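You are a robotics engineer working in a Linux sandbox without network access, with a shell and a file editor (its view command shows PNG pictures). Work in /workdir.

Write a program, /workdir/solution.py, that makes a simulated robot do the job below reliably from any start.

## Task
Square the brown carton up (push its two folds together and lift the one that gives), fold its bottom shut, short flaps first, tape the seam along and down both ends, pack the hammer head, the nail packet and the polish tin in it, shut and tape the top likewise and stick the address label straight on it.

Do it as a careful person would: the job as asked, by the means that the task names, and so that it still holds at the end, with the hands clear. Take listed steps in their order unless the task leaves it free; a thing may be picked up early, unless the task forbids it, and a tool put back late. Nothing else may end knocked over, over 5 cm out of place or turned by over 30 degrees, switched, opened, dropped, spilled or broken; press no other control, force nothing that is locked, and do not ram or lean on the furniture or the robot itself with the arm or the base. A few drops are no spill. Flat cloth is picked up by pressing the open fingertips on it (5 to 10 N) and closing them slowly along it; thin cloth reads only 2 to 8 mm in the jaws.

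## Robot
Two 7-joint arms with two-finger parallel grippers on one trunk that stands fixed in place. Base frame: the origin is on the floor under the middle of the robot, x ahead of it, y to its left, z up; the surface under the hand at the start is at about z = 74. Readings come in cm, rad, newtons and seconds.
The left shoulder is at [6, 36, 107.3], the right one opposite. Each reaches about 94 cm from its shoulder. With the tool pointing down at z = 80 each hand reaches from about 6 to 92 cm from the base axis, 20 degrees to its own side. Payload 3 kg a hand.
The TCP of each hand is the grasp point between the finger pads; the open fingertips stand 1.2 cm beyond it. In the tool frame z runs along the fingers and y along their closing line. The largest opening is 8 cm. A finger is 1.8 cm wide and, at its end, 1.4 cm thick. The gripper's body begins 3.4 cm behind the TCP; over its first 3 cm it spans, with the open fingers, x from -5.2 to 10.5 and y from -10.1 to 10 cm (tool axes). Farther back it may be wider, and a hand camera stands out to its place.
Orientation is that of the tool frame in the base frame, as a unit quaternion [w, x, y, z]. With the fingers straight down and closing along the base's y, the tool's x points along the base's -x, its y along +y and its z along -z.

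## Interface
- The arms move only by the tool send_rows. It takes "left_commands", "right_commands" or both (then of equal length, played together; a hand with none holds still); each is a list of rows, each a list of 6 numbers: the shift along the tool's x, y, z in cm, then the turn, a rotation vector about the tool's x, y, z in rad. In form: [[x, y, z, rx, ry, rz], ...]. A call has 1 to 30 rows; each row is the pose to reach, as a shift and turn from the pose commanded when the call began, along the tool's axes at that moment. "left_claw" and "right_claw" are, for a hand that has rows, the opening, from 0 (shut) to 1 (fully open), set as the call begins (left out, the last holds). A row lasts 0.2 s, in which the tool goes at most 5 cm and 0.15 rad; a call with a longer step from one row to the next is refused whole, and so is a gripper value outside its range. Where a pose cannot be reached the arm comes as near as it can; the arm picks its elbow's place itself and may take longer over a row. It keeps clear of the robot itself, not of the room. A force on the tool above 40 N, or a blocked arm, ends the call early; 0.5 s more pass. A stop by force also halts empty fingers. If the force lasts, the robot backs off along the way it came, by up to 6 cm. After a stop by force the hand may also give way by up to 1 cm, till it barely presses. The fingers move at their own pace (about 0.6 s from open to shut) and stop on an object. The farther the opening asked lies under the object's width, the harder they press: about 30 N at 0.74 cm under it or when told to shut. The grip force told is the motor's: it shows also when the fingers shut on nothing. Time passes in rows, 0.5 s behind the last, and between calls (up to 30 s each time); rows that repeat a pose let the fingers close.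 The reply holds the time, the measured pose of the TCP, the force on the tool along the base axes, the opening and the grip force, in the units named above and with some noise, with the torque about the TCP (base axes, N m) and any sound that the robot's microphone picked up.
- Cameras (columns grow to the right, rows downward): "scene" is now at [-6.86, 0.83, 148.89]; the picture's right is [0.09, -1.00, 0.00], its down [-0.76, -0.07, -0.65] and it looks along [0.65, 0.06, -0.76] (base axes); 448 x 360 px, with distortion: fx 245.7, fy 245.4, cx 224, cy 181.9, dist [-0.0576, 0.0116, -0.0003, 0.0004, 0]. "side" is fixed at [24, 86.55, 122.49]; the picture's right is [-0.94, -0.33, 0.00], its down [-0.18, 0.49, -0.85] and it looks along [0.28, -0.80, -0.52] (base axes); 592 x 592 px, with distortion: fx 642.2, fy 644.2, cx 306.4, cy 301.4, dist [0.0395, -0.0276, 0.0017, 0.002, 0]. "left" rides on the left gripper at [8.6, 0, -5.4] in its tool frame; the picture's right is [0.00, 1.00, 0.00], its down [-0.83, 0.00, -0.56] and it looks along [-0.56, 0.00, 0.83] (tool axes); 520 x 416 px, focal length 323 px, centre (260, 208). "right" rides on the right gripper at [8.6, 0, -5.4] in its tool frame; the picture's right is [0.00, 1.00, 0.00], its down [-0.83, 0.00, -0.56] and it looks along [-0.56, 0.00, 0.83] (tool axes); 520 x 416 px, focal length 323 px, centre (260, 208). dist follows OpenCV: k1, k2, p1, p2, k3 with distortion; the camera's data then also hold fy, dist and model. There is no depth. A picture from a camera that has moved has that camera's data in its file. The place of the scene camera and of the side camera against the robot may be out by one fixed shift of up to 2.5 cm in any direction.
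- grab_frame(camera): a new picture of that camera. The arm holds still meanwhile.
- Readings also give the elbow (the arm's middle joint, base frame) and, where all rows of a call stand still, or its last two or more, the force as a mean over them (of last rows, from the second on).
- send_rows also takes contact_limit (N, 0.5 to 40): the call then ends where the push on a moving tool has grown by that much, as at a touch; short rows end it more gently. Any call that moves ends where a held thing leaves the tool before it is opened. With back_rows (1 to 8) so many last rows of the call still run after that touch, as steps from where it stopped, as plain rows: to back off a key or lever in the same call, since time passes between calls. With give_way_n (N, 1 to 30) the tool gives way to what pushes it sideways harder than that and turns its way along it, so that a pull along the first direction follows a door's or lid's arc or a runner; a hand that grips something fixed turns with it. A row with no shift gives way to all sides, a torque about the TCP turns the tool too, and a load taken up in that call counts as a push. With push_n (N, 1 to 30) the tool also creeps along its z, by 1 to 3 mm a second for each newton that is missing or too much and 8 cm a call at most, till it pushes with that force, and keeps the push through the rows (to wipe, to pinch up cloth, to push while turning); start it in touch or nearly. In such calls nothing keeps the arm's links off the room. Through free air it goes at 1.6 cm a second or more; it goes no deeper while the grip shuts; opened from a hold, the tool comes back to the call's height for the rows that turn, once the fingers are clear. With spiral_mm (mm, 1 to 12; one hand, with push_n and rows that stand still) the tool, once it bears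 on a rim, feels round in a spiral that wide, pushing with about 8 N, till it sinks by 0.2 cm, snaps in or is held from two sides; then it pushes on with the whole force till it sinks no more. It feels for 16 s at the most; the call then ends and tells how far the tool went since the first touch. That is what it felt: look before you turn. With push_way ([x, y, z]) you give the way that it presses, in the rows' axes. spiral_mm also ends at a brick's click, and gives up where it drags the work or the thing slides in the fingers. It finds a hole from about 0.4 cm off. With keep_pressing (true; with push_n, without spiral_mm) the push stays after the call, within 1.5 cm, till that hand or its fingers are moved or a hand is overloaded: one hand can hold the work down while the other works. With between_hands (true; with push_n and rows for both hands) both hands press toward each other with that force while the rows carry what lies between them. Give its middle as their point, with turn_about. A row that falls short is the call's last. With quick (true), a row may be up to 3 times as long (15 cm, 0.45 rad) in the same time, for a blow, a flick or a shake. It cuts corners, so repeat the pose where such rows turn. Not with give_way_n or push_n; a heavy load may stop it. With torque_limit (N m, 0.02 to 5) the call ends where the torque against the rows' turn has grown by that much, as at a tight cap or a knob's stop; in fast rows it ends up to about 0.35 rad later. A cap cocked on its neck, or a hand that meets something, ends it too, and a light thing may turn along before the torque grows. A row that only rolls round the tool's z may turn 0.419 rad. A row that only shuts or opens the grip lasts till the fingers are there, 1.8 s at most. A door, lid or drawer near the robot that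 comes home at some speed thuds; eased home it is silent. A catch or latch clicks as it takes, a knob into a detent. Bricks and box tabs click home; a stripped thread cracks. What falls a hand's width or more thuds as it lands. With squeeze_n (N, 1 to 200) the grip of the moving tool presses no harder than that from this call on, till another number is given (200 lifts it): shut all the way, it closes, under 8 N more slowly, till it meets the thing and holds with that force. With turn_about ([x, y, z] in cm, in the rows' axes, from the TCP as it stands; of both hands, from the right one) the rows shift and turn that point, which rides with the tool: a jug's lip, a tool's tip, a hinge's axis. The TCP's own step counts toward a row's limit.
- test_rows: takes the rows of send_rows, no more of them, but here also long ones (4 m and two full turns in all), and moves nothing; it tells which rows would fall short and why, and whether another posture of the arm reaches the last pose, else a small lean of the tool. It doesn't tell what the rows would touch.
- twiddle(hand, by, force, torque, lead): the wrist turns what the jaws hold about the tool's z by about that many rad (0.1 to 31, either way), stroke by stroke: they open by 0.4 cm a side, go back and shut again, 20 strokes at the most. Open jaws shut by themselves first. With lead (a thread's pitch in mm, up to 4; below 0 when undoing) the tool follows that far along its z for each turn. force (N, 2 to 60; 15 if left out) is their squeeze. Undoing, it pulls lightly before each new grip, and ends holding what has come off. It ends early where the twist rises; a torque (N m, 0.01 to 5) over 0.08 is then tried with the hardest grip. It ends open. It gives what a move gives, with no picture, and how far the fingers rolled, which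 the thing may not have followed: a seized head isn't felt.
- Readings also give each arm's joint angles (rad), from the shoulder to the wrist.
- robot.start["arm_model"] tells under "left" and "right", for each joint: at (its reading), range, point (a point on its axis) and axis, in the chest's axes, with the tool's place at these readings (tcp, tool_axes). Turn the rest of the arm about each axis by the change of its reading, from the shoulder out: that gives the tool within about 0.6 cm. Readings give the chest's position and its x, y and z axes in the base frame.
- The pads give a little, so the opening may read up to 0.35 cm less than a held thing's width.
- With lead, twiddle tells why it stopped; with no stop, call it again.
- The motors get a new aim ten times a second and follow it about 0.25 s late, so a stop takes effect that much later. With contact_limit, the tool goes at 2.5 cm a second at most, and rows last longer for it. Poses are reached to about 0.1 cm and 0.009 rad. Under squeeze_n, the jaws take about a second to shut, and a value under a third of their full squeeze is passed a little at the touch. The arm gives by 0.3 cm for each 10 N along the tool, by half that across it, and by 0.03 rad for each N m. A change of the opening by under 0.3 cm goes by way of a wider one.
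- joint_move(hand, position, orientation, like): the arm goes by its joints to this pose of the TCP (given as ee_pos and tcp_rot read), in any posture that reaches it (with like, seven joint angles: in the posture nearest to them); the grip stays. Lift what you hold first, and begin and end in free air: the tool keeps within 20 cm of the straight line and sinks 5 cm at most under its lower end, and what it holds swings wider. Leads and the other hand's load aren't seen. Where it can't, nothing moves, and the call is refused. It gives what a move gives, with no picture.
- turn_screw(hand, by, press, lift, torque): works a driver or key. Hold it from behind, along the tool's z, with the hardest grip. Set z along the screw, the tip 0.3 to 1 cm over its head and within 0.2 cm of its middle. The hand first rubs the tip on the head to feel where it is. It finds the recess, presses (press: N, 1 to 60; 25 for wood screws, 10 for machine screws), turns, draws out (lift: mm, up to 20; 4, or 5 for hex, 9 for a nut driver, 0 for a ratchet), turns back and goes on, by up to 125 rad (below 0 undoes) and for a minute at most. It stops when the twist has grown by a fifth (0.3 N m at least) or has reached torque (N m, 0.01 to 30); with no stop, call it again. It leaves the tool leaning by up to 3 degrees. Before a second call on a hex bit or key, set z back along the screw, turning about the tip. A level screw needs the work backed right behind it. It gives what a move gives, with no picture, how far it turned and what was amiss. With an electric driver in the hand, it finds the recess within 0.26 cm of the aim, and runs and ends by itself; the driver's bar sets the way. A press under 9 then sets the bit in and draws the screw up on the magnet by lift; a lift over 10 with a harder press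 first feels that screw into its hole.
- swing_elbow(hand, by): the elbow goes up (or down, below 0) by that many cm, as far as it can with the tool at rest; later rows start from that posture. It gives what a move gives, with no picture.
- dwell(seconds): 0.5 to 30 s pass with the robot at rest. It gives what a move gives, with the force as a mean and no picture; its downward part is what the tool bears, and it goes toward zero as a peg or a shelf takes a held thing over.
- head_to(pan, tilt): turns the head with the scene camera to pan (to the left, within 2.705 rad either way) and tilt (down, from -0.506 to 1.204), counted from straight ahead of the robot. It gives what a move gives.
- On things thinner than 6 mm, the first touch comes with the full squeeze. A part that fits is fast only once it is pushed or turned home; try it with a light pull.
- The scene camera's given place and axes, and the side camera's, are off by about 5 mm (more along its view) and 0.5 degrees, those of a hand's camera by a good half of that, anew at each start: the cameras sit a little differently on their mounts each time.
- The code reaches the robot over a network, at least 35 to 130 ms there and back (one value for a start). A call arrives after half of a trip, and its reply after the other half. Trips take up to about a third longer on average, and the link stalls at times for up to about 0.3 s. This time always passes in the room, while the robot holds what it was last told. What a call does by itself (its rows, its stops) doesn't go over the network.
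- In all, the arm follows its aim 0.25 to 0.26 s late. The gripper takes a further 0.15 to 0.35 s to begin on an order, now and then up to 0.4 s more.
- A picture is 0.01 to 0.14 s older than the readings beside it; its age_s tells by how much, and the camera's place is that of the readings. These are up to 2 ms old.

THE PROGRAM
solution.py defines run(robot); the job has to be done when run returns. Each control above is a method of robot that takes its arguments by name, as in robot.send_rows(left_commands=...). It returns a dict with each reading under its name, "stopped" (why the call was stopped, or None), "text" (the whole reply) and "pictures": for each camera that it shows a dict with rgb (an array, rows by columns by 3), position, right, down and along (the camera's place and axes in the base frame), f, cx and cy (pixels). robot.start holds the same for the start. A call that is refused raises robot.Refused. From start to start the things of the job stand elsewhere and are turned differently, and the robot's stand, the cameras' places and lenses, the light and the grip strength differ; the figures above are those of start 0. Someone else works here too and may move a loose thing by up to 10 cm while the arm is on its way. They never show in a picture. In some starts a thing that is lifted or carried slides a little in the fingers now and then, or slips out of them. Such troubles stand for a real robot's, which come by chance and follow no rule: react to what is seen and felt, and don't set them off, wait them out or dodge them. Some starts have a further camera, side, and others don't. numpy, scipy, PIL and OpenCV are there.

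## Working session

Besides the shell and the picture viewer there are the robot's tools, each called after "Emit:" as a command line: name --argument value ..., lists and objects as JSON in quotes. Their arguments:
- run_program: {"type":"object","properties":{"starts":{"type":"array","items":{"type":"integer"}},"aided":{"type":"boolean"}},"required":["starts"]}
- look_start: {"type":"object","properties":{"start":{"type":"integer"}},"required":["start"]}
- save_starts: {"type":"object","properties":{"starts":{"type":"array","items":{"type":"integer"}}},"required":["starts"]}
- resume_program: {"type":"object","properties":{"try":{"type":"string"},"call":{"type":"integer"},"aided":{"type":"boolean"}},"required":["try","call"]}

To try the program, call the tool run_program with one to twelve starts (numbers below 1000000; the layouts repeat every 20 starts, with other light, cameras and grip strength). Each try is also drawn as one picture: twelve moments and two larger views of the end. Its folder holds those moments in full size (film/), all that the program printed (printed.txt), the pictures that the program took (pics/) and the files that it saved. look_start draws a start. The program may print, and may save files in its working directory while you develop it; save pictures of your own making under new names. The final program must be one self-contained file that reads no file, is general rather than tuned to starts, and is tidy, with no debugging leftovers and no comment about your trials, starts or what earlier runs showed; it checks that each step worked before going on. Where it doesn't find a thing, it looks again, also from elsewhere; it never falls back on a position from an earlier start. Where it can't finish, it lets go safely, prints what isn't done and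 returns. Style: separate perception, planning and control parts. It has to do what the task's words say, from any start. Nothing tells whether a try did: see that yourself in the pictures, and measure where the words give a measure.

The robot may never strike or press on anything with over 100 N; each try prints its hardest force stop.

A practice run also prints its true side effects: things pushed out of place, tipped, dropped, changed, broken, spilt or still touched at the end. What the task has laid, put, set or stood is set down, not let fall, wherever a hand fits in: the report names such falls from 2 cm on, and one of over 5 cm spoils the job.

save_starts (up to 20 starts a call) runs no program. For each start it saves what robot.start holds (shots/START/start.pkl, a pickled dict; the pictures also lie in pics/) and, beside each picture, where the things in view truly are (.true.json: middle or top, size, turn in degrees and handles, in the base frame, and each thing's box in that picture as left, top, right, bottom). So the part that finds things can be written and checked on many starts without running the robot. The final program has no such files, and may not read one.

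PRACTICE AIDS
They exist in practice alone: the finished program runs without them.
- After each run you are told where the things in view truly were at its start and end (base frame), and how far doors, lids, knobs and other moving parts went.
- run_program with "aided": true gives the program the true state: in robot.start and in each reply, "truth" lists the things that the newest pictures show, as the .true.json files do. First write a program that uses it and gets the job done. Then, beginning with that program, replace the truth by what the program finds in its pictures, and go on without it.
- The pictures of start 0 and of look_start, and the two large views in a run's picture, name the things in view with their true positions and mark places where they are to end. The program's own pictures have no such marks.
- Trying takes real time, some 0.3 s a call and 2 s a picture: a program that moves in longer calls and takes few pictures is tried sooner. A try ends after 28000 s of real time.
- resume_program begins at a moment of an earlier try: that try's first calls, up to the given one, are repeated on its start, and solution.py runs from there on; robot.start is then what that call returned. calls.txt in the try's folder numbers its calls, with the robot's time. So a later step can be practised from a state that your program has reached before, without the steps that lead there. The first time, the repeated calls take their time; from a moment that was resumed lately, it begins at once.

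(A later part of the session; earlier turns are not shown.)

```bash
cd /workdir && cat src/a_geometry.py src/b_models.py
```

```text
"""Square up, tape, fill, shut and label a carton with two arms.

Lengths are in cm, forces in N, and angles in degrees unless a name says otherwise. A pose is a pair
(position of the TCP, matrix whose columns are the tool's axes). The parts of this file are geometry,
models, perception, planning, control and the job itself.
"""
import itertools
from dataclasses import dataclass, replace

import cv2
import numpy as np
from scipy import optimize
from scipy.spatial import ConvexHull
from scipy.spatial.transform import Rotation

# ======================================================================================================
# Geometry
# ======================================================================================================

EX, EY, EZ = np.eye(3)
SIDE = {'left': 1, 'right': -1}
TIP_REACH = 1.2         # the fingertips stand this far beyond the TCP
TIP_HALF = 0.9          # half a finger's width
FINGER = 1.4            # a finger's thickness
FULL_OPENING = 8.0


def vec(*values):
    return np.array(values, float)


def unit(v):
    return np.asarray(v, float) / np.linalg.norm(v, axis=-1, keepdims=True)


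def sin(degrees):
    return np.sin(np.radians(degrees))


def cos(degrees):
    return np.cos(np.radians(degrees))


def bearing(v):
    return np.degrees(np.arctan2(v[1], v[0]))


def wrap(degrees, period=360.0):
    """The equivalent angle nearest to zero."""
    return (degrees + period / 2) % period - period / 2


def rot(axis, degrees):
    return Rotation.from_rotvec(np.radians(degrees) * np.asarray(axis, float)).as_matrix()


def rotation_between(first, second):
    """Rotation vector (rad), in the first orientation's axes, that leads to the second."""
    return Rotation.from_matrix(first.T @ second).as_rotvec()


def tool_axes(z, x):
    z = unit(z)
    x = unit(x - z * (x @ z))
    return np.column_stack([x, np.cross(z, x), z])


def upright(yaw=0.0):
    """Fingers straight down; at yaw 0 they close along y and the camera is on the robot's side."""
    return rot(EZ, yaw) @ tool_axes(-EZ, -EX)


def lean(toward, degrees, camera_ahead):
    """Fingers tilted from the vertical toward a level direction, closing across that direction."""
    x = toward * cos(degrees) + EZ * sin(degrees)
    return tool_axes(toward * sin(degrees) - EZ * cos(degrees), x if camera_ahead else -x)


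def tilt_and_yaw(axes):
    """The tilt (rotation vector, degrees) and the yaw for which axes = rot(tilt, 1) @ upright(yaw)."""
    across = np.cross(-EZ, axes[:, 2])
    size = np.linalg.norm(across)
    tilt = across / (size + 1e-12) * np.degrees(np.arctan2(size, -axes[2, 2]))
    return tilt, bearing(-rot(tilt, -1.0) @ axes[:, 0])


def tip_at(point, axes, edge=0.0, reach=TIP_REACH):
    """Pose that puts the fingertips' middle, or their edge at tool x = edge, at a point."""
    return np.asarray(point, float) - axes @ vec(edge, 0, reach), axes


def shifted(pose, by):
    return pose[0] + np.asarray(by, float), pose[1]


def between(first, second, share):
    turn = Rotation.from_rotvec(share * rotation_between(first[1], second[1])).as_matrix()
    return first[0] + (second[0] - first[0]) * share, first[1] @ turn


def steps_needed(first, second, step, swing):
    """The number of steps from one pose to another, if none is longer than a step (cm) or a swing (rad)."""
    distance, turn = np.linalg.norm(second[0] - first[0]), np.linalg.norm(rotation_between(first[1], second[1]))
    return int(np.ceil(max(distance / step, turn / swing) - 1e-6))


def filled_in(way, step, swing):
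    return way[:1] + [between(*pair, share) for pair in zip(way, way[1:])
                      for share in np.linspace(0, 1, 1 + steps_needed(*pair, step, swing))[1:]]


def together(*moments):
    """Each hand's list of poses, from moments that give a pose by hand."""
    return {hand: [moment[hand] for moment in moments] for hand in moments[0]}


@dataclass(frozen=True, eq=False)
class Frame:
    """A place and a turn about the vertical."""
    origin: np.ndarray
    yaw: float = 0.0

    @property
    def axes(self):
        c, s = cos(self.yaw), sin(self.yaw)
        return np.array([[c, -s, 0], [s, c, 0], [0, 0, 1]])

    def to_base(self, points):
        return self.origin + np.asarray(points, float) @ self.axes.T

    def to_local(self, points):
        return (np.asarray(points, float) - self.origin) @ self.axes

    def pose(self, local):
        return self.to_base(local[0]), self.axes @ local[1]

    def local_pose(self, pose):
        return self.to_local(pose[0]), self.axes.T @ pose[1]

    def place(self, parts):
        return [self.to_base(part) for part in parts]

    def moved(self, by=(0, 0, 0), turn=0.0):
        return Frame(self.to_base(by), self.yaw + turn)

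    def toward(self, other, share):
        return Frame(self.origin + (other.origin - self.origin) * share, self.yaw + (other.yaw - self.yaw) * share)

    def nearest_turn(self, other, period):
        """This frame, turned by whole periods to come nearest to another."""
        return Frame(self.origin, other.yaw + wrap(self.yaw - other.yaw, period))

    def gap(self, other):
        return np.linalg.norm((other.origin - self.origin)[:2])


BASE = Frame(np.zeros(3))


# ======================================================================================================
# Models: a part is the corners of a convex solid, in a frame that stands on the table under its thing
# ======================================================================================================

TABLE_HEIGHT = 74.0
SHOULDER = {hand: vec(6, 36 * side, 107.3) for hand, side in SIDE.items()}
CAMERA_AT, CAMERA_TILT = vec(8.6, 0, -5.4), 34.2


def box(xs, ys, zs):
    return np.array(list(itertools.product(xs, ys, zs)), float)


def prism(outline, zs):
    return np.array([(x, y, z) for x, y in outline for z in zs], float)


def cylinder(x, y, radius, zs):
    return prism([(x + radius * cos(a), y + radius * sin(a)) for a in range(0, 360, 15)], zs)


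def hand_boxes(opening):
    """Fingers, body, motor, camera and wrist, in the tool frame."""
    inner = opening / 2
    fingers = [box((-TIP_HALF, TIP_HALF), (side * inner, side * (inner + thickness)), zs)
               for side in (1, -1) for thickness, zs in ((FINGER, (-1, TIP_REACH)), (2.9, (-3.4, -1)))]
    return fingers + [box((-2.7, 2.7), (-10.2, 10.2), (-10, -3.4)), box((-5.2, -2.7), (-1.7, 1.7), (-7.8, -4.2)),
                      box((7.5, 11.2), (-2.2, 2.2), (-8, -4.7)), box((-4.2, 4.2), (-4.2, 4.2), (-20, -10.5))]


class Arm:
    """Foretells the joints of an arm, which follow the tool with the least turning, for many cases at once."""

    EASY = vec(0.0, -0.3, 0.0, 2.3, 0.0, 1.05, -0.7)
    LEVER = 30.0            # cm that a radian of the tool's turn counts for
    STRETCHED = 0.8         # rad of the elbow, below which the arm is too straight to be guided well
    WRIST_RADIUS = 6.0

    def __init__(self, model, chest):
        self.rest, self.range = vec(*model['at']), np.array(model['range'])
        self.range[3, 0] = self.STRETCHED
        self.points, self.axes = np.array(model['point']) + chest, unit(model['axis'])
        self.tool = vec(*model['tcp']) + chest, np.array(model['tool_axes']).T

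    def rehearse(self, frames, way):
        """For a way given in each of some frames: the least room (rad) that the joints keep, and the wrist's places."""
        origins, turns = np.array([frame.origin for frame in frames]), np.array([frame.axes for frame in frames])
        heading = bearing((origins + turns @ way[0][0] - self.points[0]).T)
        yaw = tilt_and_yaw(way[0][1])[1] + np.array([frame.yaw for frame in frames])
        joints = np.tile(self.EASY, (len(frames), 1))
        joints[:, [0, 6]] = np.radians([heading, heading - yaw]).T * self.axes[0, 2]
        joints[:, 6] = self.EASY[6] + wrap(joints[:, 6] - self.EASY[6], 2 * np.pi)
        room, wrists = np.full(len(frames), np.inf), []
        for position, axes in filled_in(way, 4.0, 0.15):
            joints, wrist, arrived = self._follow(joints, origins + turns @ position, turns @ axes, 8 if wrists else 30)
            free = np.minimum(joints - self.range[:, 0], self.range[:, 1] - joints).min(axis=1)
            room = np.minimum(room, np.where(arrived, free, -1.0))
            wrists.append(wrist)
        return room, np.array(wrists)

    def _follow(self, joints, positions, axes, steps):
        """The joints and the wrist after some steps toward poses, and whether the tool is there."""
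        joints, wrist, away = joints.copy(), np.zeros((len(joints), 3)), np.ones(len(joints), bool)
        while steps and away.any():
            position, turn, jacobian, wrist[away] = self._chain(joints[away])
            twist = Rotation.from_matrix(axes[away] @ turn.transpose(0, 2, 1)).as_rotvec()
            error = np.hstack([positions[away] - position, self.LEVER * twist])
            pull = np.linalg.solve(jacobian @ jacobian.transpose(0, 2, 1) + 2 * np.eye(6), error[:, :, None])
            change = (jacobian.transpose(0, 2, 1) @ pull)[:, :, 0]
            joints[away] += change * 0.2 / np.maximum(np.abs(change).max(axis=1, keepdims=True), 0.2)
            away[away] = np.linalg.norm(error, axis=1) > 0.25
            steps -= 1
        return joints, wrist, ~away

    def _chain(self, joints):
        """The TCP, the tool's axes, the Jacobian and the wrist."""
        turn, shift, points, axes = np.tile(np.eye(3), (len(joints), 1, 1)), 0, [], []
        for point, axis, angles in zip(self.points, self.axes, (joints - self.rest).T):
            points.append(turn @ point + shift)
            axes.append(turn @ axis)
            turn = turn @ Rotation.from_rotvec(angles[:, None] * axis).as_matrix()
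            shift = points[-1] - turn @ point
        position, axes = turn @ self.tool[0] + shift, np.stack(axes, axis=2)
        levers = np.cross(axes, position[:, :, None] - np.stack(points, axis=2), axis=1)
        return position, turn @ self.tool[1], np.concatenate([levers, self.LEVER * axes], axis=1), points[5]


@dataclass(frozen=True, eq=False)
class Thing:
    name: str
    colour: str
    parts: tuple            # the parts that show this colour
    period: float           # the turn after which it looks the same
    others: tuple = ()

    @property
    def bulk(self):
        return self.parts + self.others

    @property
    def size(self):
        return np.ptp(np.vstack(self.parts), axis=0)


HAMMER = Thing('hammer head', 'grey', (prism([(-4.75, -1.5), (1.4, -1.5), (4.75, -0.35), (4.75, 0.35), (1.4, 1.5), (-4.75, 1.5)], (0, 3)),), 360)
PACKET = Thing('nail packet', 'blue', (box((-4, 4), (-2.25, 2.25), (0, 2.8)),), 180)
TIN = Thing('polish tin', 'red', (cylinder(0, 0, 2.7, (0, 3.2)),), 1)
GUN = Thing('tape gun', 'red', (box((-15.3, -2.6), (-2.7, -0.6), (1.3, 4.5)), cylinder(3.8, 0.95, 5.35, (0.5, 5.5))), 360,
            (box((-3.5, 8.5), (-3.5, 2.5), (0, 0.5)), box((8.5, 15.4), (-6.3, -1.0), (0, 5.8))))
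FEEDER = Thing('label feeder', 'grey', (box((-5.3, 5.7), (-5.9, 5.9), (0, 7.4)),), 90, (box((-8.4, -5), (-4, 4), (6.8, 7.5)),))
LABEL = Thing('address label', 'white', (box((-4.55, 4.55), (-2.9, 2.9), (0, 0.01)),), 180)
LEAFLET = Thing('leaflet', 'white', (np.array([(x, y, z) for x, z in ((0, 0.5), (16, 28.5), (20, 0)) for y in (-20.6, 20.6)]),), 360)
ITEMS = (HAMMER, PACKET, TIN)

FEEDER_TOP, LABEL_ON_FEEDER = 7.5, -3.75
GUN_GRIP, GUN_HANDLE = vec(-3.8, -1.7, 2.9), 2.2
ROLLER, ROLLER_RADIUS = vec(14.15, -5.05, 2.9), 1.2

# The carton. Flat or lying, its frame has x along the folds, the bottom toward -x and the short upper panel toward +y.
# Standing, x runs along the seam. A flap's angle is 0 in line with its wall and 90 when shut.
LENGTH, WIDTH, FLAP, CARD = 20.0, 14.0, 7.0, 0.35
END, FLANK = LENGTH / 2 + CARD, WIDTH / 2 + CARD
TUBE_HALF, FLAT_HALF = 11.6, (LENGTH + WIDTH) / 2
FLAT = Thing('brown carton', 'card', (box((-TUBE_HALF, TUBE_HALF), (-3, FLAT_HALF), (0, 0.35)),
                                      box((-TUBE_HALF, TUBE_HALF), (-FLAT_HALF, 3), (0.9, 1.25)),
                                      box((-11.2, 11.2), (-FLAT_HALF, FLAT_HALF), (0.2, 0.9))), 180)


@dataclass(frozen=True)
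class Stance:
    """Heights on the standing carton."""
    middle: float
    short_hinge: float
    long_hinge: float
    top: float


BOTTOM_UP, UPRIGHT = (Stance(middle, middle + 4.22, middle + 4.62, middle + 4.75) for middle in (TUBE_HALF, 4.75))


def flap_axes(outward, angle):
    """Direction from a flap's hinge to its edge, and the normal of its outer face."""
    return EZ * cos(angle) - outward * sin(angle), outward * cos(angle) + EZ * sin(angle)


@dataclass(frozen=True, eq=False)
class Carton:
    """The opened carton: lying (no stance; bends = angle of its walls) or standing (bends = left, right, short flaps)."""
    frame: Frame
    bends: tuple
    stance: Stance = None

    @property
    def bulk(self):
        if self.stance is None:
            run, rise = WIDTH * cos(self.bends[0]) / 2, WIDTH * sin(self.bends[0]) + 0.7
            return self.frame.place([np.vstack([box((-11.4, 11.4), (shift - 10.25, shift + 10.25), (z,)) for shift, z in ((run, 0), (-run, rise))])])
        left, right, short = self.bends
        parts = [box((-END, END), (-FLANK, FLANK), (0, self.stance.long_hinge))]
        flaps = [(side * EY, angle, WIDTH, LENGTH, self.stance.long_hinge) for side, angle in ((1, left), (-1, right))]
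        flaps += [(side * EX, short, LENGTH, WIDTH - CARD, self.stance.short_hinge) for side in (1, -1)]
        for outward, angle, apart, span, height in flaps:
            along, normal = flap_axes(outward, angle)
            corners = box((0, FLAP), (0, CARD), (-span / 2, span / 2)) @ np.array([along, normal, np.cross(EZ, outward)])
            parts.append(corners + outward * apart / 2 + EZ * height)
        return self.frame.place(parts)
```

```bash
cd /workdir && cat src/d_planning.py
```

```text
# ======================================================================================================
# Planning: poses in the carton's frame, unless a function says otherwise
# ======================================================================================================

LYING_PLACE, STANDING_PLACE = vec(0, -3, 0), vec(4, -3, 0)      # from where the carton lay flat
HEADROOM, CARRY_HEIGHT = 9.0, 15.0
SURVEY = ((48, 22, 46, 0, 10), (44, 30, 42, 55, 36), (66, 28, 45, 105, 25))     # x, y from the middle, z, heading, tilt
SECOND_SURVEY = ((44, 46, 44, 10, 14), (62, 42, 46, 20, 22), (40, 21, 50, 25, 22))
PACKING = {HAMMER: (3.5, 3.0, 0), PACKET: (3.3, -2.0, 0), TIN: (-4.0, -0.5, 180)}   # x, y and yaw of the hand


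def viewpoint(eye, heading, tilt):
    """Pose that puts the hand's camera at eye, looking toward a heading at a tilt from the vertical."""
    axes = rot(EZ, heading) @ rot(EY, CAMERA_TILT - tilt) @ upright()
    return np.asarray(eye, float) - axes @ CAMERA_AT, axes


def survey_poses(x, aside, z, heading, tilt):
    return {hand: viewpoint((x, 6 + side * aside, z), -side * heading, tilt) for hand, side in SIDE.items()}


def lookout_frame(site):
    return Frame(np.maximum(site.origin, (47, -np.inf, 0)))


def lookout_poses():
    """Two views from opposite corners that show all four walls."""
    return {hand: viewpoint(eye, bearing(-eye), 42) for hand, eye in (('left', vec(-9, 24, 37)), ('right', vec(13, -24, 37)))}


def end_viewpoint(stance, end):
    """The right hand's view of the far (1) or the near (-1) end."""
    eye = vec(21 * end, -17, stance.top + 19)
    return viewpoint(eye, bearing(END * end * EX - eye), 22 if end > 0 else 36)


def easiest_yaw(hand, pose):
    """The yaw at which the wrist is in the middle of its range, for a pose's place and tilt (base frame)."""
    return bearing(pose[0] - SHOULDER[hand]) - SIDE[hand] * np.interp(np.linalg.norm(tilt_and_yaw(pose[1])[0]), (20, 55), (43, -10))


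def wrist_turn(hand, pose):
    return wrap(tilt_and_yaw(pose[1])[1] - easiest_yaw(hand, pose))


def travel_way(hand, start, goal, height):
    """Poses (base frame) up to a height, across with the wrist turning within its range, and down to the goal."""
    ends = [vec(*pose[0][:2], max(pose[0][2], height)) for pose in (start, goal)]
    tilts = [tilt_and_yaw(pose[1])[0] for pose in (start, goal)]
    yaws = [easiest_yaw(hand, pose) + wrist_turn(hand, pose) for pose in (start, goal)]

    def blend(pair, share):
        return pair[0] + (pair[1] - pair[0]) * share

    return [(blend(ends, t), rot(blend(tilts, t), 1.0) @ upright(blend(yaws, t))) for t in (0, 1 / 3, 2 / 3, 1)] + [goal]


# ---- squaring up

OPENING = np.array([
    # wall angle, tilt of the lower wall, its shift, left lean, right lean, how far the fold lies up the right fingers, squeeze
    (7, 0, 0, 8, -4, 0.5, 0.72), (14, 0, 0, 8, -2, 0.6, 0.6), (24, 0, 0, 8, 0, 0.7, 0.28), (30, 0, 0, 8, 0, 0.75, 0.22), (32, 0, -7, 8, 0, 0.75, 0.2),
    (50, 0, -10, 25, 0, 0.75, 0.15), (65, 0, -10, 45, 0, 0.9, 0.1), (80, 0, -10, 48, 0, 2, 0.1),
    (100, 18, -10, 60, 0, 2, 0.1), (134, 38.4, -10, 73, 13, 2, 0.1)])
EASING = np.array([OPENING[-1], (101, 16, -10, 65, 5, 2, 0), (85, 10, -10, 60, 0, 2, 0)])


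def fold_grip(gap, lift=0.0):
    """Fingertips at the flat carton's two folds, a gap from each."""
    return {'left': tip_at((0, FLAT_HALF + gap, 0.42 + lift), lean(-EY, 8, True), TIP_HALF),
            'right': tip_at((0, -FLAT_HALF - gap, 0.35 + lift), lean(EY, -4, False), -TIP_HALF)}


def opening_poses(angle, tilt, shift, left_lean, right_lean, lag, squeeze):
    rise = angle - tilt
    along, normal = vec(0, -cos(rise), sin(rise)), vec(0, sin(rise), cos(rise))
    lower_fold = vec(0, FLAT_HALF - LENGTH + shift, 0.38)
    left_fold, right_fold = lower_fold + LENGTH * vec(0, cos(tilt), sin(tilt)), lower_fold + WIDTH * along
    raised = 2 * TIP_HALF * sin(min(left_lean, 48)) - np.interp(angle, (7, 24), (0.22, 0.05))
    on_wall = max((raised - CARD * cos(rise)) / sin(rise), 0) * along + CARD * normal
    return {'left': tip_at(left_fold + vec(0, on_wall[1] - squeeze, raised), lean(-EY, left_lean, True), TIP_HALF),
            'right': tip_at(right_fold + vec(0, squeeze - CARD * sin(rise), 0), lean(EY, right_lean, False), -TIP_HALF, TIP_REACH - lag)}


def opening_way(keys):
    moments = []
    for first, second in zip(keys, keys[1:]):
        count = int(max(np.abs(second - first)[[0, 2, 3]] / (2, 1, 4))) + 1
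        moments += [opening_poses(*key) for key in np.linspace(first, second, count + 1)[1:]]
    return together(*moments)


# ---- turning the carton over between the hands

def standing_grip(share, gap):
    """Fingertips on the short walls, from the carton's middle, at a share of the quarter turn that stands it up."""
    turn = rot(EY, 90 * share)
    return {hand: tip_at(turn @ vec(-1.8, side * (END + gap), 2.2), turn @ rot(EY, -43) @ lean(-side * EY, 58, True), TIP_HALF)
            for hand, side in SIDE.items()}


def overturning_grip(share, gap):
    """Fingertips on the long walls, from the carton's middle, at a share of the half turn; they roll on the walls to stay off the table."""
    turn, tilt = rot(EY, 180 * share), np.interp(share, (0, 0.2, 0.8, 1), (36, 72, 108, 128))
    edge = TIP_HALF * np.sign(tilt - 90)
    return {hand: tip_at(turn @ vec(0, side * (FLANK + gap), -1.3 - edge), turn @ lean(-side * EY, tilt, False), edge)
            for hand, side in SIDE.items()}


def held_at(frame, grip):
    return {hand: frame.pose(pose) for hand, pose in grip.items()}


def flap_pinch(height):
    """The left hand astride the long flap on its side."""
    return vec(0, WIDTH / 2 + CARD / 2, BOTTOM_UP.long_hinge + height), upright()


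# ---- folding flaps; reach is the contact's distance from the hinge

def on_flap(hinge, outward, angle, reach, axes, corners, face=1):
    """Pose in which the foremost of some fingertip corners (tool frame) touches a flap's outer (1) or inner (-1) face."""
    along, normal = flap_axes(outward, angle)
    corners = np.asarray(corners, float) @ axes.T
    depth = (CARD if face > 0 else 0) - face * (face * corners @ normal).min()
    return hinge + along * (reach - corners.mean(axis=0) @ along) + normal * depth, axes


TIP_EDGES = ((TIP_HALF, 0, TIP_REACH), (-TIP_HALF, 0, TIP_REACH))


def short_flap_poses(stance, angle, reach):
    """Each open hand folds a short flap with its inner finger: the bottom's with the seam across, the top's with it ahead."""
    poses = {}
    for hand, side in SIDE.items():
        outward, camera, tilt = (side * EX, side * EY, 5) if stance is UPRIGHT else (-side * EX, -EY, 15)
        axes = tool_axes(-outward * sin(tilt) - EZ * cos(tilt), camera)
        inner_tip = [(0, -np.sign(axes[:, 1] @ outward) * y, TIP_REACH) for y in (FULL_OPENING / 2, FULL_OPENING / 2 + FINGER)]
        poses[hand] = on_flap(outward * LENGTH / 2 + EZ * stance.short_hinge, outward, angle, reach, axes, inner_tip)
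    return poses


def long_hinge(stance, side, x=0.0):
    return vec(x, side * WIDTH / 2, stance.long_hinge)


def long_flap_poses(stance, angle, reach):
    """Both hands fold the long flaps near the far end, which leaves room for the left hand to straddle the seam."""
    return {hand: on_flap(long_hinge(stance, side, x), side * EY, angle, reach, lean(-side * EY, tilt, False), TIP_EDGES)
            for hand, side, x, tilt in (('left', 1, 2, 30), ('right', -1, 7.5, 45))}


def splaying_poses(angle, reach):
    tilt = np.interp(angle, (-120, -30), (10, 25))
    return {hand: on_flap(long_hinge(UPRIGHT, side), side * EY, angle, reach, lean(-side * EY, tilt, False), TIP_EDGES, -1)
            for hand, side in SIDE.items()}


def raising_poses(angle, reach):
    """The fingers wedge themselves under the spread flaps' edges and lean over as these rise."""
    tilt, upper_side = np.interp(angle, (-85, -40), (32, 55)), [(TIP_HALF, 0, TIP_REACH), (TIP_HALF, 0, TIP_REACH - 2)]
    return {hand: on_flap(long_hinge(UPRIGHT, side), side * EY, angle, reach, lean(-side * EY, tilt, True), upper_side)
            for hand, side in SIDE.items()}


STRADDLE_OPENING = 6.4


def straddling_pose(stance, angle, reach):
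    """The left hand folds its flap with the outer finger, so that the other finger comes down across the seam."""
    return on_flap(long_hinge(stance, 1, -7), EY, angle, reach, lean(EX, 6, False), [(TIP_HALF, STRADDLE_OPENING / 2, TIP_REACH)])


def steadying_way(stance):
    """The left hand goes from astride the seam to a place on the lid beside the tape's way."""
    beside = tip_at((0, 5.6, stance.top), lean(-EY, 58, True), -TIP_HALF)
    astride = straddling_pose(stance, 90, 3.8)
    return [shifted(astride, by) for by in ((0, 0, 2), (0, 6, 2))] + [shifted(beside, by) for by in ((-6, 2, 2.5), (0, 0, 1.5), (0, 0, 0.4))]


# ---- taping

GUN_GRASP = (GUN_GRIP, upright())
ROLLER_IN_HAND = upright().T @ (ROLLER - GUN_GRIP)
FAR_TILT, TOP_TILT, EDGE_TILT, NEAR_TILT = 3.0, -5.0, -48.0, -68.0
TAPE_PRESSURE, MOST_GIVE = 5.3, 1.8


def roller_give(tilt):
    """How far (cm per N) the roller gives to an end wall: the wrist twists under the gun's lever."""
    return 0.03 + 0.12 * cos(tilt + 10) ** 2


def roller_pose(x, z, tilt, y=0.0):
    """Pose for the gun's roller at (x, y, z); at tilt 0 the gun hangs straight down, and above 0 its handle leans toward +x."""
    axes = rot(EY, tilt) @ tool_axes(EY, EZ)
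    return vec(x, y, z) - axes @ ROLLER_IN_HAND, axes


def leg_end(stance):
    """Height at which the tape begins and ends; the two seams' legs do not meet."""
    return stance.top - 4.4


def taping_keys(stance):
    """The outline of the roller's way as (x, z, tilt, y): in from the right, down the far end, over the top, down the near end, out."""
    x, top, low = END + ROLLER_RADIUS, stance.top, leg_end(stance)
    return [(x + 1.2, top + 4, FAR_TILT, -12), (x + 1.2, top + 2, FAR_TILT), (x + 1.2, low, FAR_TILT), (x, top + 1, TOP_TILT), (5, top + 1, TOP_TILT),
            (-END, top + 1, EDGE_TILT), (-x - 0.8, top, NEAR_TILT), (-x, low, NEAR_TILT), (-x - 1, low, -35),
            (-x - 2.5, low, -35), (-x - 2.5, top + 3, -30), (4, top + 4, -20, -4)]


def cutting_pose(wall, z, tilt):
    """The gun tipped up on the near wall, with whichever of roller and blade is foremost on it."""
    return roller_pose(wall - max(ROLLER_RADIUS, 2.55 * cos(tilt) + 1.05 * sin(tilt)), z, tilt)


# ---- labelling

LABEL_PLACE = vec(0, 3.7, UPRIGHT.top)
LABEL_PITCH, LABEL_ASIDE = 42.0, 1.2


def label_axes(pitch):
    """The left hand holding the label's end from behind and from the left, the label pointing along +x and down by a pitch."""
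    return rot(EY, pitch) @ tool_axes(EX * cos(50) - EY * sin(50), -EY * cos(50) - EX * sin(50))


def label_scoop():
    """In the feeder's frame: the open fingers around the label's end, and the shut ones with that end bent up."""
    along, normal = rot(EY, LABEL_PITCH) @ EX, rot(EY, LABEL_PITCH) @ EZ
    held = vec(LABEL_ON_FEEDER - 1.5, LABEL_ASIDE, FEEDER_TOP) - 2.86 * along
    return (held - 1.2 * normal + 0.65 * along, label_axes(LABEL_PITCH)), (held, label_axes(LABEL_PITCH))


def label_laying_pose(behind, above):
    """The left hand, behind and above the place of the label's far end."""
    return LABEL_PLACE + vec(4.5 - behind, LABEL_ASIDE, above), label_axes(45)


def label_pinning_pose(height):
    return tip_at(LABEL_PLACE + vec(3.1, -1.2, height), lean(EY, 25, False), TIP_HALF)


# ---- keeping clear

AMPLE_ROOM = 2.5


def cloud(parts, spacing=1.4):
    """Points that fill boxes whose sides run along the axes."""
    return np.vstack([box(*[np.linspace(low, high, 2 + int((high - low) / spacing)) for low, high in zip(part.min(axis=0), part.max(axis=0))])
                      for part in parts])


def hand_points(pose, opening):
    return pose[0] + cloud(hand_boxes(opening)) @ pose[1].T


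def thinned(points):
    return np.unique(np.round(points / 0.7), axis=0) * 0.7


class Obstacles:
    """Tells how far points keep from some parts."""

    def __init__(self, parts):
        self.faces = [np.unique(ConvexHull(part).equations.round(4), axis=0) for part in parts]

    def distances(self, points):
        nearest = np.full(points.shape[:-1], np.inf)
        for faces in self.faces:
            nearest = np.minimum(nearest, (points @ faces[:, :3].T + faces[:, 3]).max(axis=-1))
        return nearest

    def clearance(self, points):
        return self.distances(points).min()


def ease(arm, frames, way, obstacles):
    """For each frame, how easy a way given in it is for an arm's joints and its wrist: 1 is ample, below 0 it is impossible."""
    room, wrists = arm.rehearse(frames, way)
    gap = np.minimum(obstacles.distances(wrists), wrists[..., 2] - TABLE_HEIGHT).min(axis=0) - Arm.WRIST_RADIUS
    return np.minimum(room / 0.25, gap / AMPLE_ROOM)


def inside_table(table, point):
    return cv2.pointPolygonTest(table, tuple(map(float, point[:2])), True)


class Work:
    """A part of the job, in its own frame: the hands' ways, the space that they and their loads pass, and where the carton stands."""

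    def __init__(self, moves, loads, footprint):
        self.ways = [(hand, [lookout_poses()[hand], (vec(0, 18 * SIDE[hand], 28), upright()), shifted(way[0], 10 * EZ), *way])
                     for move in moves for hand, way in move.items()]
        points = np.vstack([hand_points(pose, 5) for move in moves for way in move.values() for pose in filled_in(way, 3.0, 0.2)] + loads)
        self.space = thinned(points[(points[:, 2] < 9.5) | (points[:, 0] > 10 + 0.5 * points[:, 2])])
        self.low_space = self.space[self.space[:, 2] < 4.5]
        self.footprint = footprint

    def room(self, frame, obstacles, table):
        support = min(inside_table(table, corner) for corner in frame.to_base(self.footprint))
        return min(obstacles.clearance(frame.to_base(self.space)), support + 1)

    def best_frame(self, arms, obstacles, table, yaws, cost):
        """Where the work has most room both on the table and in the joints; cost(frame) tells good places apart."""
        frames = [Frame(vec(x, y, TABLE_HEIGHT), yaw) for x in range(36, 66, 3) for y in range(-6, 22, 3) for yaw in yaws]
        for refined in (False, True):
            room = np.minimum([self.room(frame, obstacles, table) / AMPLE_ROOM for frame in frames], 1)
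            frames, room = zip(*[pair for pair in zip(frames, room) if pair[1] > room.max() - 1])
            reach = np.minimum(np.min([ease(arms[hand], frames, way, obstacles) for hand, way in self.ways], axis=0), 1.5)
            best = frames[np.argmax(np.minimum(room, reach) + 0.2 * (room + reach) - [cost(frame) for frame in frames])]
            if not refined:
                frames = [Frame(best.origin + (x, y, 0), best.yaw + turn) for x, y, turn in box(range(-2, 3), range(-2, 3), (-2.5, 0, 2.5))]
        return best


def squaring_work():
    """From the flat carton to its short bottom flaps."""
    lying, standing = Frame(LYING_PLACE + FLANK * EZ), Frame(STANDING_PLACE + BOTTOM_UP.middle * EZ)
    moves = [together(fold_grip(1.1), *[opening_poses(*key) for key in OPENING]),
             together(held_at(lying, standing_grip(0, 2)), held_at(standing, standing_grip(1, 1.5))),
             together(*[held_at(Frame(STANDING_PLACE, -90), short_flap_poses(BOTTOM_UP, *key)) for key in ((-15, 5.5), (90, 3.3), (165, 3.2))])]
    tube = box((-TUBE_HALF, TUBE_HALF + STANDING_PLACE[0]), (-END - 3, END - 3), (0, 10))
    return Work(moves, [cloud(FLAT.parts), cloud([tube, tube * (0.8, 1, 0.5) + (0, -5, 2)])], box((-7, 11.5), (-17, 17), (0,)))


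def seam_work():
    """From the long bottom flaps to the label."""
    moves, loads = [], []
    gun = (cloud(GUN.bulk) - GUN_GRIP) @ upright()
    for stance in (BOTTOM_UP, UPRIGHT):
        folding = together(*[long_flap_poses(stance, *key) for key in ((-45, 6), (93, 4))])
        taping = [roller_pose(*key) for key in taping_keys(stance)]
        folding['left'] += [long_flap_poses(stance, -10, 8)['left'], straddling_pose(stance, -10, 8), *steadying_way(stance)]
        moves += [folding, {'right': taping}]
        loads += [position + gun @ axes.T for position, axes in taping]
    moves += [together(*[held_at(Frame(height * EZ), overturning_grip(*key)) for height, *key in (
                  (BOTTOM_UP.middle, 0, 1.5), (17.5, 0, 0), (17.5, 0.2, 0), (17, 0.5, 0), (16, 0.8, 0), (15, 1, 0), (UPRIGHT.middle, 1, 1))]),
              together(*[splaying_poses(*key) for key in ((10, 6), (-50, 4.2), (-110, 4.2), (-155, 4.2))]),
              together(*[raising_poses(*key) for key in ((-97, 7.8), (-97, 6.4), (-50, 6), (10, 5.5))]),
              together(*[short_flap_poses(UPRIGHT, *key) for key in ((-15, 5.5), (30, 4.5), (90, 3.3), (140, 3.2))]),
              {'left': [label_laying_pose(5.9, 8), label_laying_pose(7.8, 3.5)]}]
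    loads += [cloud([box((-END, END), (-FLANK - 3, FLANK + 3), (0, 3)), box((-END, END), (-FLANK - FLAP, FLANK + FLAP), (5, 9))])]
    return Work(moves, loads, box((-END, END), (-FLANK, FLANK), (0,)))


def plan_slide(start, goal, fixed, loose, table):
    """Frames that take the flat carton to a goal: straight, or by way of a place with room to turn it."""
    outline = cloud([box((-TUBE_HALF, TUBE_HALF), (y,), (1,)) for y in (-FLAT_HALF, FLAT_HALF)]
                    + [box((x,), (-FLAT_HALF, FLAT_HALF), (1,)) for x in (-TUBE_HALF, TUBE_HALF)])
    hindrances = ((10, Obstacles(fixed)), (1, Obstacles(loose)))

    def frames(stops):
        return [first.toward(second, share) for first, second in zip(stops, stops[1:])
                for share in np.linspace(0, 1, 2 + int(first.gap(second) + abs(second.yaw - first.yaw) / 3))[1:]]

    def cost(way):
        return sum(0.05 + max(0, 6 - inside_table(table, frame.origin)) ** 2
                   + sum(weight * max(0, 2 - obstacles.clearance(frame.to_base(outline))) ** 2 for weight, obstacles in hindrances) for frame in way)

    turning_places = [goal.origin + (x, y, 0) for x in range(-6, 9, 2) for y in range(-8, 9, 2)]
    way = min([frames([start, goal])] + [frames([start, Frame(place, start.yaw), Frame(place, goal.yaw), goal]) for place in turning_places], key=cost)
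    return way, np.vstack([frame.to_base(cloud(FLAT.parts, 2.0)) for frame in way])


def sliding_poses(turn, height):
    """Both hands on the flat carton, placed so that they keep side by side while it turns."""
    line = BASE.moved(turn=turn / 2)
    return {hand: line.pose(tip_at((0, side * 9, height), upright(-side * 90))) for hand, side in SIDE.items()}


def grasp_opening(item):
    return min(item.size[1] + 2.4, FULL_OPENING)


def plan_grasps(item, places, obstacles, arms):
    """For each place of an item, the hand and its pose (base frame) for lifting it there, or None where no hand gets at it."""
    turns, pose = range(0, 360, 30 if item is TIN else 180), (vec(0, 0, item.size[2] - 0.4), upright())
    frames, points = [place.moved(turn=turn) for place in places for turn in turns], hand_points(pose, grasp_opening(item))
    room = np.array([obstacles.clearance(frame.to_base(points)) for frame in frames])
    options = [[] for _ in places]
    for hand, arm in arms.items():
        reach = ease(arm, frames, [shifted(pose, 16 * EZ), pose], obstacles)
        for k in np.flatnonzero((room > 0.5) & (reach > 0.35)):
            merit = min(room[k], 1.5) + 0.5 * min(reach[k], 2) + 0.01 * SIDE[hand] * frames[k].origin[1]
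            options[k // len(turns)].append((merit, hand, frames[k].pose(pose)))
    return [max(found, key=lambda option: option[0])[1:] if found else None for found in options]


def dragging_holds(top, obstacles, arms):
    """Hands and poses (base frame) with the fingertips on a point, the upright and easy ones first."""
    frames, holds = [Frame(top, yaw) for yaw in range(0, 360, 30)], []
    for hand, degrees in itertools.product(SIDE, (0, 16, 30)):
        pose = tip_at((0, 0, 0), lean(EX, degrees, True), -TIP_HALF * (degrees > 0))
        reach = ease(arms[hand], frames, [shifted(pose, 14 * EZ), pose], obstacles)
        holds += [(degrees / 30 - min(easy, 2), hand, frame.pose(pose)) for frame, easy in zip(frames, reach) if easy > 0.35]
    return [hold[1:] for hold in sorted(holds, key=lambda hold: hold[0])]


def plan_drag(item, place, obstacles, table, arms, good):
    """The hand, its pose (base frame) and the shortest shift that drags an item to a place that good(places) accepts, or None."""
    def room(points, shift):
        return min(obstacles.clearance(points + step) for step in np.linspace(0, 1, 2 + int(np.linalg.norm(shift) / 2))[:, None] * shift)

    body, top = place.to_base(cloud(item.parts)), place.to_base((0, 0, item.size[2]))
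    needed, holds = min(obstacles.clearance(body), 1.0) - 0.05, dragging_holds(top, obstacles, arms)
    shifts = [distance * vec(cos(heading), sin(heading), 0) for distance in range(3, 27, 2) for heading in range(0, 360, 15)]
    shifts = [shift for shift in shifts if inside_table(table, top + shift) > 5 and room(body, shift) > needed]
    for shift in itertools.compress(shifts, shifts and good([Frame(place.origin + shift, place.yaw) for shift in shifts])):
        for hand, pose in holds:
            if room(hand_points(pose, 0), shift) > 0.7 and ease(arms[hand], [BASE], [pose, shifted(pose, shift)], obstacles)[0] > 0.35:
                return hand, pose, shift
    return None
```

```bash
cd /workdir && cat src/dev.py tmp/lg.sh
```

```text
# ---------------- dev harness (not part of the final file) ----------------
import pickle, base64, time, traceback, zlib
np.set_printoptions(precision=1, suppress=True, linewidth=200)
RANGE = np.array([[-2.9, -1.76, -2.9, 0.07, -2.9, -0.6, -3.6], [2.9, 1.76, 2.9, 3.07, 2.9, 3.1, 2.1]])
THINGS = {t.name: t for t in (HAMMER, PACKET, TIN, GUN, FEEDER, LABEL, LEAFLET, FLAT)}
def fs(f): return 'None' if f is None else '(%.1f,%.1f,%.1f)' % (*f.origin[:2], f.yaw)
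class Tap:
    def __init__(s, robot, calls=0):
        s.r = robot; s.start = dict(robot.start); s.start.setdefault('pictures', {}); s.start.setdefault('arm_model', ARM_MODEL); s.Refused = robot.Refused; s.calls = calls; s.stage = '-'; s.f = open('log.txt', 'w')
        s.truth = {}; s.shots = []; s.now = {}; s.job = None
    def log(s, *a): print(*a, file=s.f, flush=True)
    def __getattr__(s, name):
        fn = getattr(s.r, name)
        def call(**k):
            s.calls += 1
            try: rep = fn(**k)
            except Exception as e: s.log(s.calls, s.stage, name, 'REFUSED', e); raise
            if name == 'grab_frame':
                T = rep.get('truth') or []; T = T['things'] if isinstance(T, dict) else T
                s.now = {t['name']: t for t in T}; s.truth.update(s.now)
                s.shots.append(dict(call=s.calls, stage=s.stage, truth=s.now, state=pack_state(s.job))); pickle.dump(s.shots, open('shots.pkl', 'wb'))
                s.log(s.calls, s.stage, 'picture', k['camera']); return rep
            if 'left_ee_pos' not in rep: return rep
            notes = [l[:150] for l in rep['text'].split('\n') if not l.startswith(('time_s', 'left_', 'right_', 'chest', 'head pan', 'stops so far')) and 'joints allow' not in l]
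            o = ''; K = s.job.carton.frame if s.job.carton else Frame(vec(0, 0, 74))
            for h in SIDE:
                if name == 'send_rows' and h + '_commands' not in k and np.linalg.norm(rep[h + '_ft_force']) < 2.5: continue
                q = np.array(rep[h + '_joint angles']); m = np.minimum(q - RANGE[0], RANGE[1] - q)
                o += ' %s%s F%s T%.2f w%.2f%s' % (h[0].upper(), K.to_local(rep[h + '_ee_pos']), K.axes.T @ rep[h + '_ft_force'], np.linalg.norm(rep[h + '_ft_torque']), rep[h + '_grip_width'], ' LIM%s' % q if m.min() < 0.12 else '')
            s.log(s.calls, s.stage, name[:4], ''.join(x[0] for x in ('push_n', 'contact_limit') if x in k), o.replace('[ ', '[').replace('  ', ' '), rep['stopped'] or '', notes or '')
            return rep
        return call
    def angles(s):
        return ' '.join(sorted('%s=%.0f' % (''.join(w[0] for w in n.split()[2:]), t['now']) for n, t in s.truth.items() if 'now' in t))
    def true_carton(s):
        T = s.now
        for p, q in (('brown carton', 'brown carton back wall'), ('brown carton left wall', 'brown carton right wall')):
            if p in T and q in T:
                a, b = vec(*T[p]['centre']), vec(*T[q]['centre']); return '(%.1f,%.1f,%.1f)' % (*((a + b) / 2)[:2], wrap(bearing(a - b) + (90 if p == 'brown carton' else 0) + 45, 180) - 45)
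def pack_state(j):
    f = lambda F: F and (F.origin.tolist(), float(F.yaw))
    if j.cameras is None: return None
    return dict(mounts={h: m.tolist() for h, m in j.cameras.mounts.items()}, colour={h: m.tolist() for h, m in j.cameras.table_colour.items()}, table=None if j.table is None else j.table.tolist(), site=f(j.site),
                places={t.name: f(F) for t, F in j.places.items()}, carton=j.carton and (f(j.carton.frame), [float(b) for b in j.carton.bends], j.carton.stance and j.carton.stance.middle))
def unpack_state(j, S):
    f = lambda F: F and Frame(vec(*F[0]), F[1])
    j.cameras = Cameras.__new__(Cameras); j.cameras.mounts = {h: vec(*m) for h, m in S['mounts'].items()}; j.cameras.table_colour = {h: np.float32(m) for h, m in S['colour'].items()}
    j.table = S['table'] and np.float32(S['table']); j.site = f(S['site']); j.places = {THINGS[n]: f(F) for n, F in S['places'].items()}
    c = S['carton']; j.carton = c and Carton(f(c[0]), tuple(c[1]), {None: None, BOTTOM_UP.middle: BOTTOM_UP, UPRIGHT.middle: UPRIGHT}[c[2]])
class DevHands(Hands):
    def _paths(s, ways, *a):
        paths = super()._paths(ways, *a); n = len(next(iter(paths.values()))); worst = 99; room = 99
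        fixed = Obstacles([p for t, F in s.job.places.items() if t in (LEAFLET, FEEDER) for p in F.place(t.bulk)])
        for k in sorted(set(range(0, n, 3)) | {n - 1}):
            P = {h: paths[h][k] if h in paths else s.aim[h] for h in SIDE}
            if np.linalg.norm(P['left'][0] - P['right'][0]) < 40:
                worst = min(worst, Obstacles([P['left'][0] + b @ P['left'][1].T for b in hand_boxes(s.width('left'))]).clearance(hand_points(P['right'], s.width('right'))))
            for h in paths: room = min(room, fixed.clearance(hand_points(P[h], s.width(h))))
        if worst < 3 or room < 1.5: s.robot.log('      near: hands %.1f fixed %.1f' % (worst, room))
        return paths
class DevJob(Job):
    def note(s, *a): s.tap.log('   NOTE', *a); print(*a)
    def find(s, thing, views, reach=None):
        r = super().find(thing, views, reach); T = [t for n, t in s.tap.truth.items() if n.endswith(thing.name)]
        s.tap.log('   found', thing.name, fs(r), [(t['centre'][:2], t['yaw'], t.get('tilt')) for t in T] if thing is not FLAT else ''); return r
    def look_at_carton(s):
        try: return super().look_at_carton()
        finally: s.tap.log('   carton', fs(s.carton.frame), np.round(s.carton.bends), 'true', s.tap.true_carton(), s.tap.angles())
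def run(robot):
    tap = Tap(robot, RESUME['call'] if RESUME else 0); job = tap.job = DevJob(tap); job.tap = tap; states = {}; job.hands = DevHands(tap); job.hands.job = job
    if RESUME: unpack_state(job, RESUME['state'])
    steps = job.steps()
    for k, (name, step) in enumerate(steps):
        if k < (RESUME['step'] if RESUME else 0) or k > LAST: continue
        tap.stage = 's%d' % k; tap.log('==', k, name, 'site', fs(job.site)); states[k] = dict(step=k, call=tap.calls, state=pack_state(job)); pickle.dump(states, open('states.pkl', 'wb'))
        for attempt in range(TRIES):
            try:
                step(); break
            except (Trouble, robot.Refused) as trouble:
                print('call %d, %s: %s' % (tap.calls, name, str(trouble)[:200])); tap.log('   TROUBLE', trouble, [f.name for f in traceback.extract_tb(trouble.__traceback__)][1:])
                if attempt == TRIES - 1: return
                job.let_go()
    states[k + 1] = dict(step=k + 1, call=tap.calls, state=pack_state(job)); pickle.dump(states, open('states.pkl', 'wb')); print('done', tap.calls)
#!/bin/bash
# lg.sh RUN_start from-step [to-step]
awk -v a="$2" -v b="${3:-99}" '/^== /{f=($2>=a && $2<=b)} f' /workdir/runs/$1/log.txt | grep -v ' picture ' | sed -E "s/stopped in row [0-9]+ \(([a-z])[a-z]+ hand\): the force on the tool changed[^[]*(\[[^]]*\])?/TOUCH/; s/the force on the tool passed its limit/FORCE/; s/ \(the readings are from after.*//; s/ send / /; s/  +/ /g; s/heard: //" | cut -c1-${W:-170}
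```

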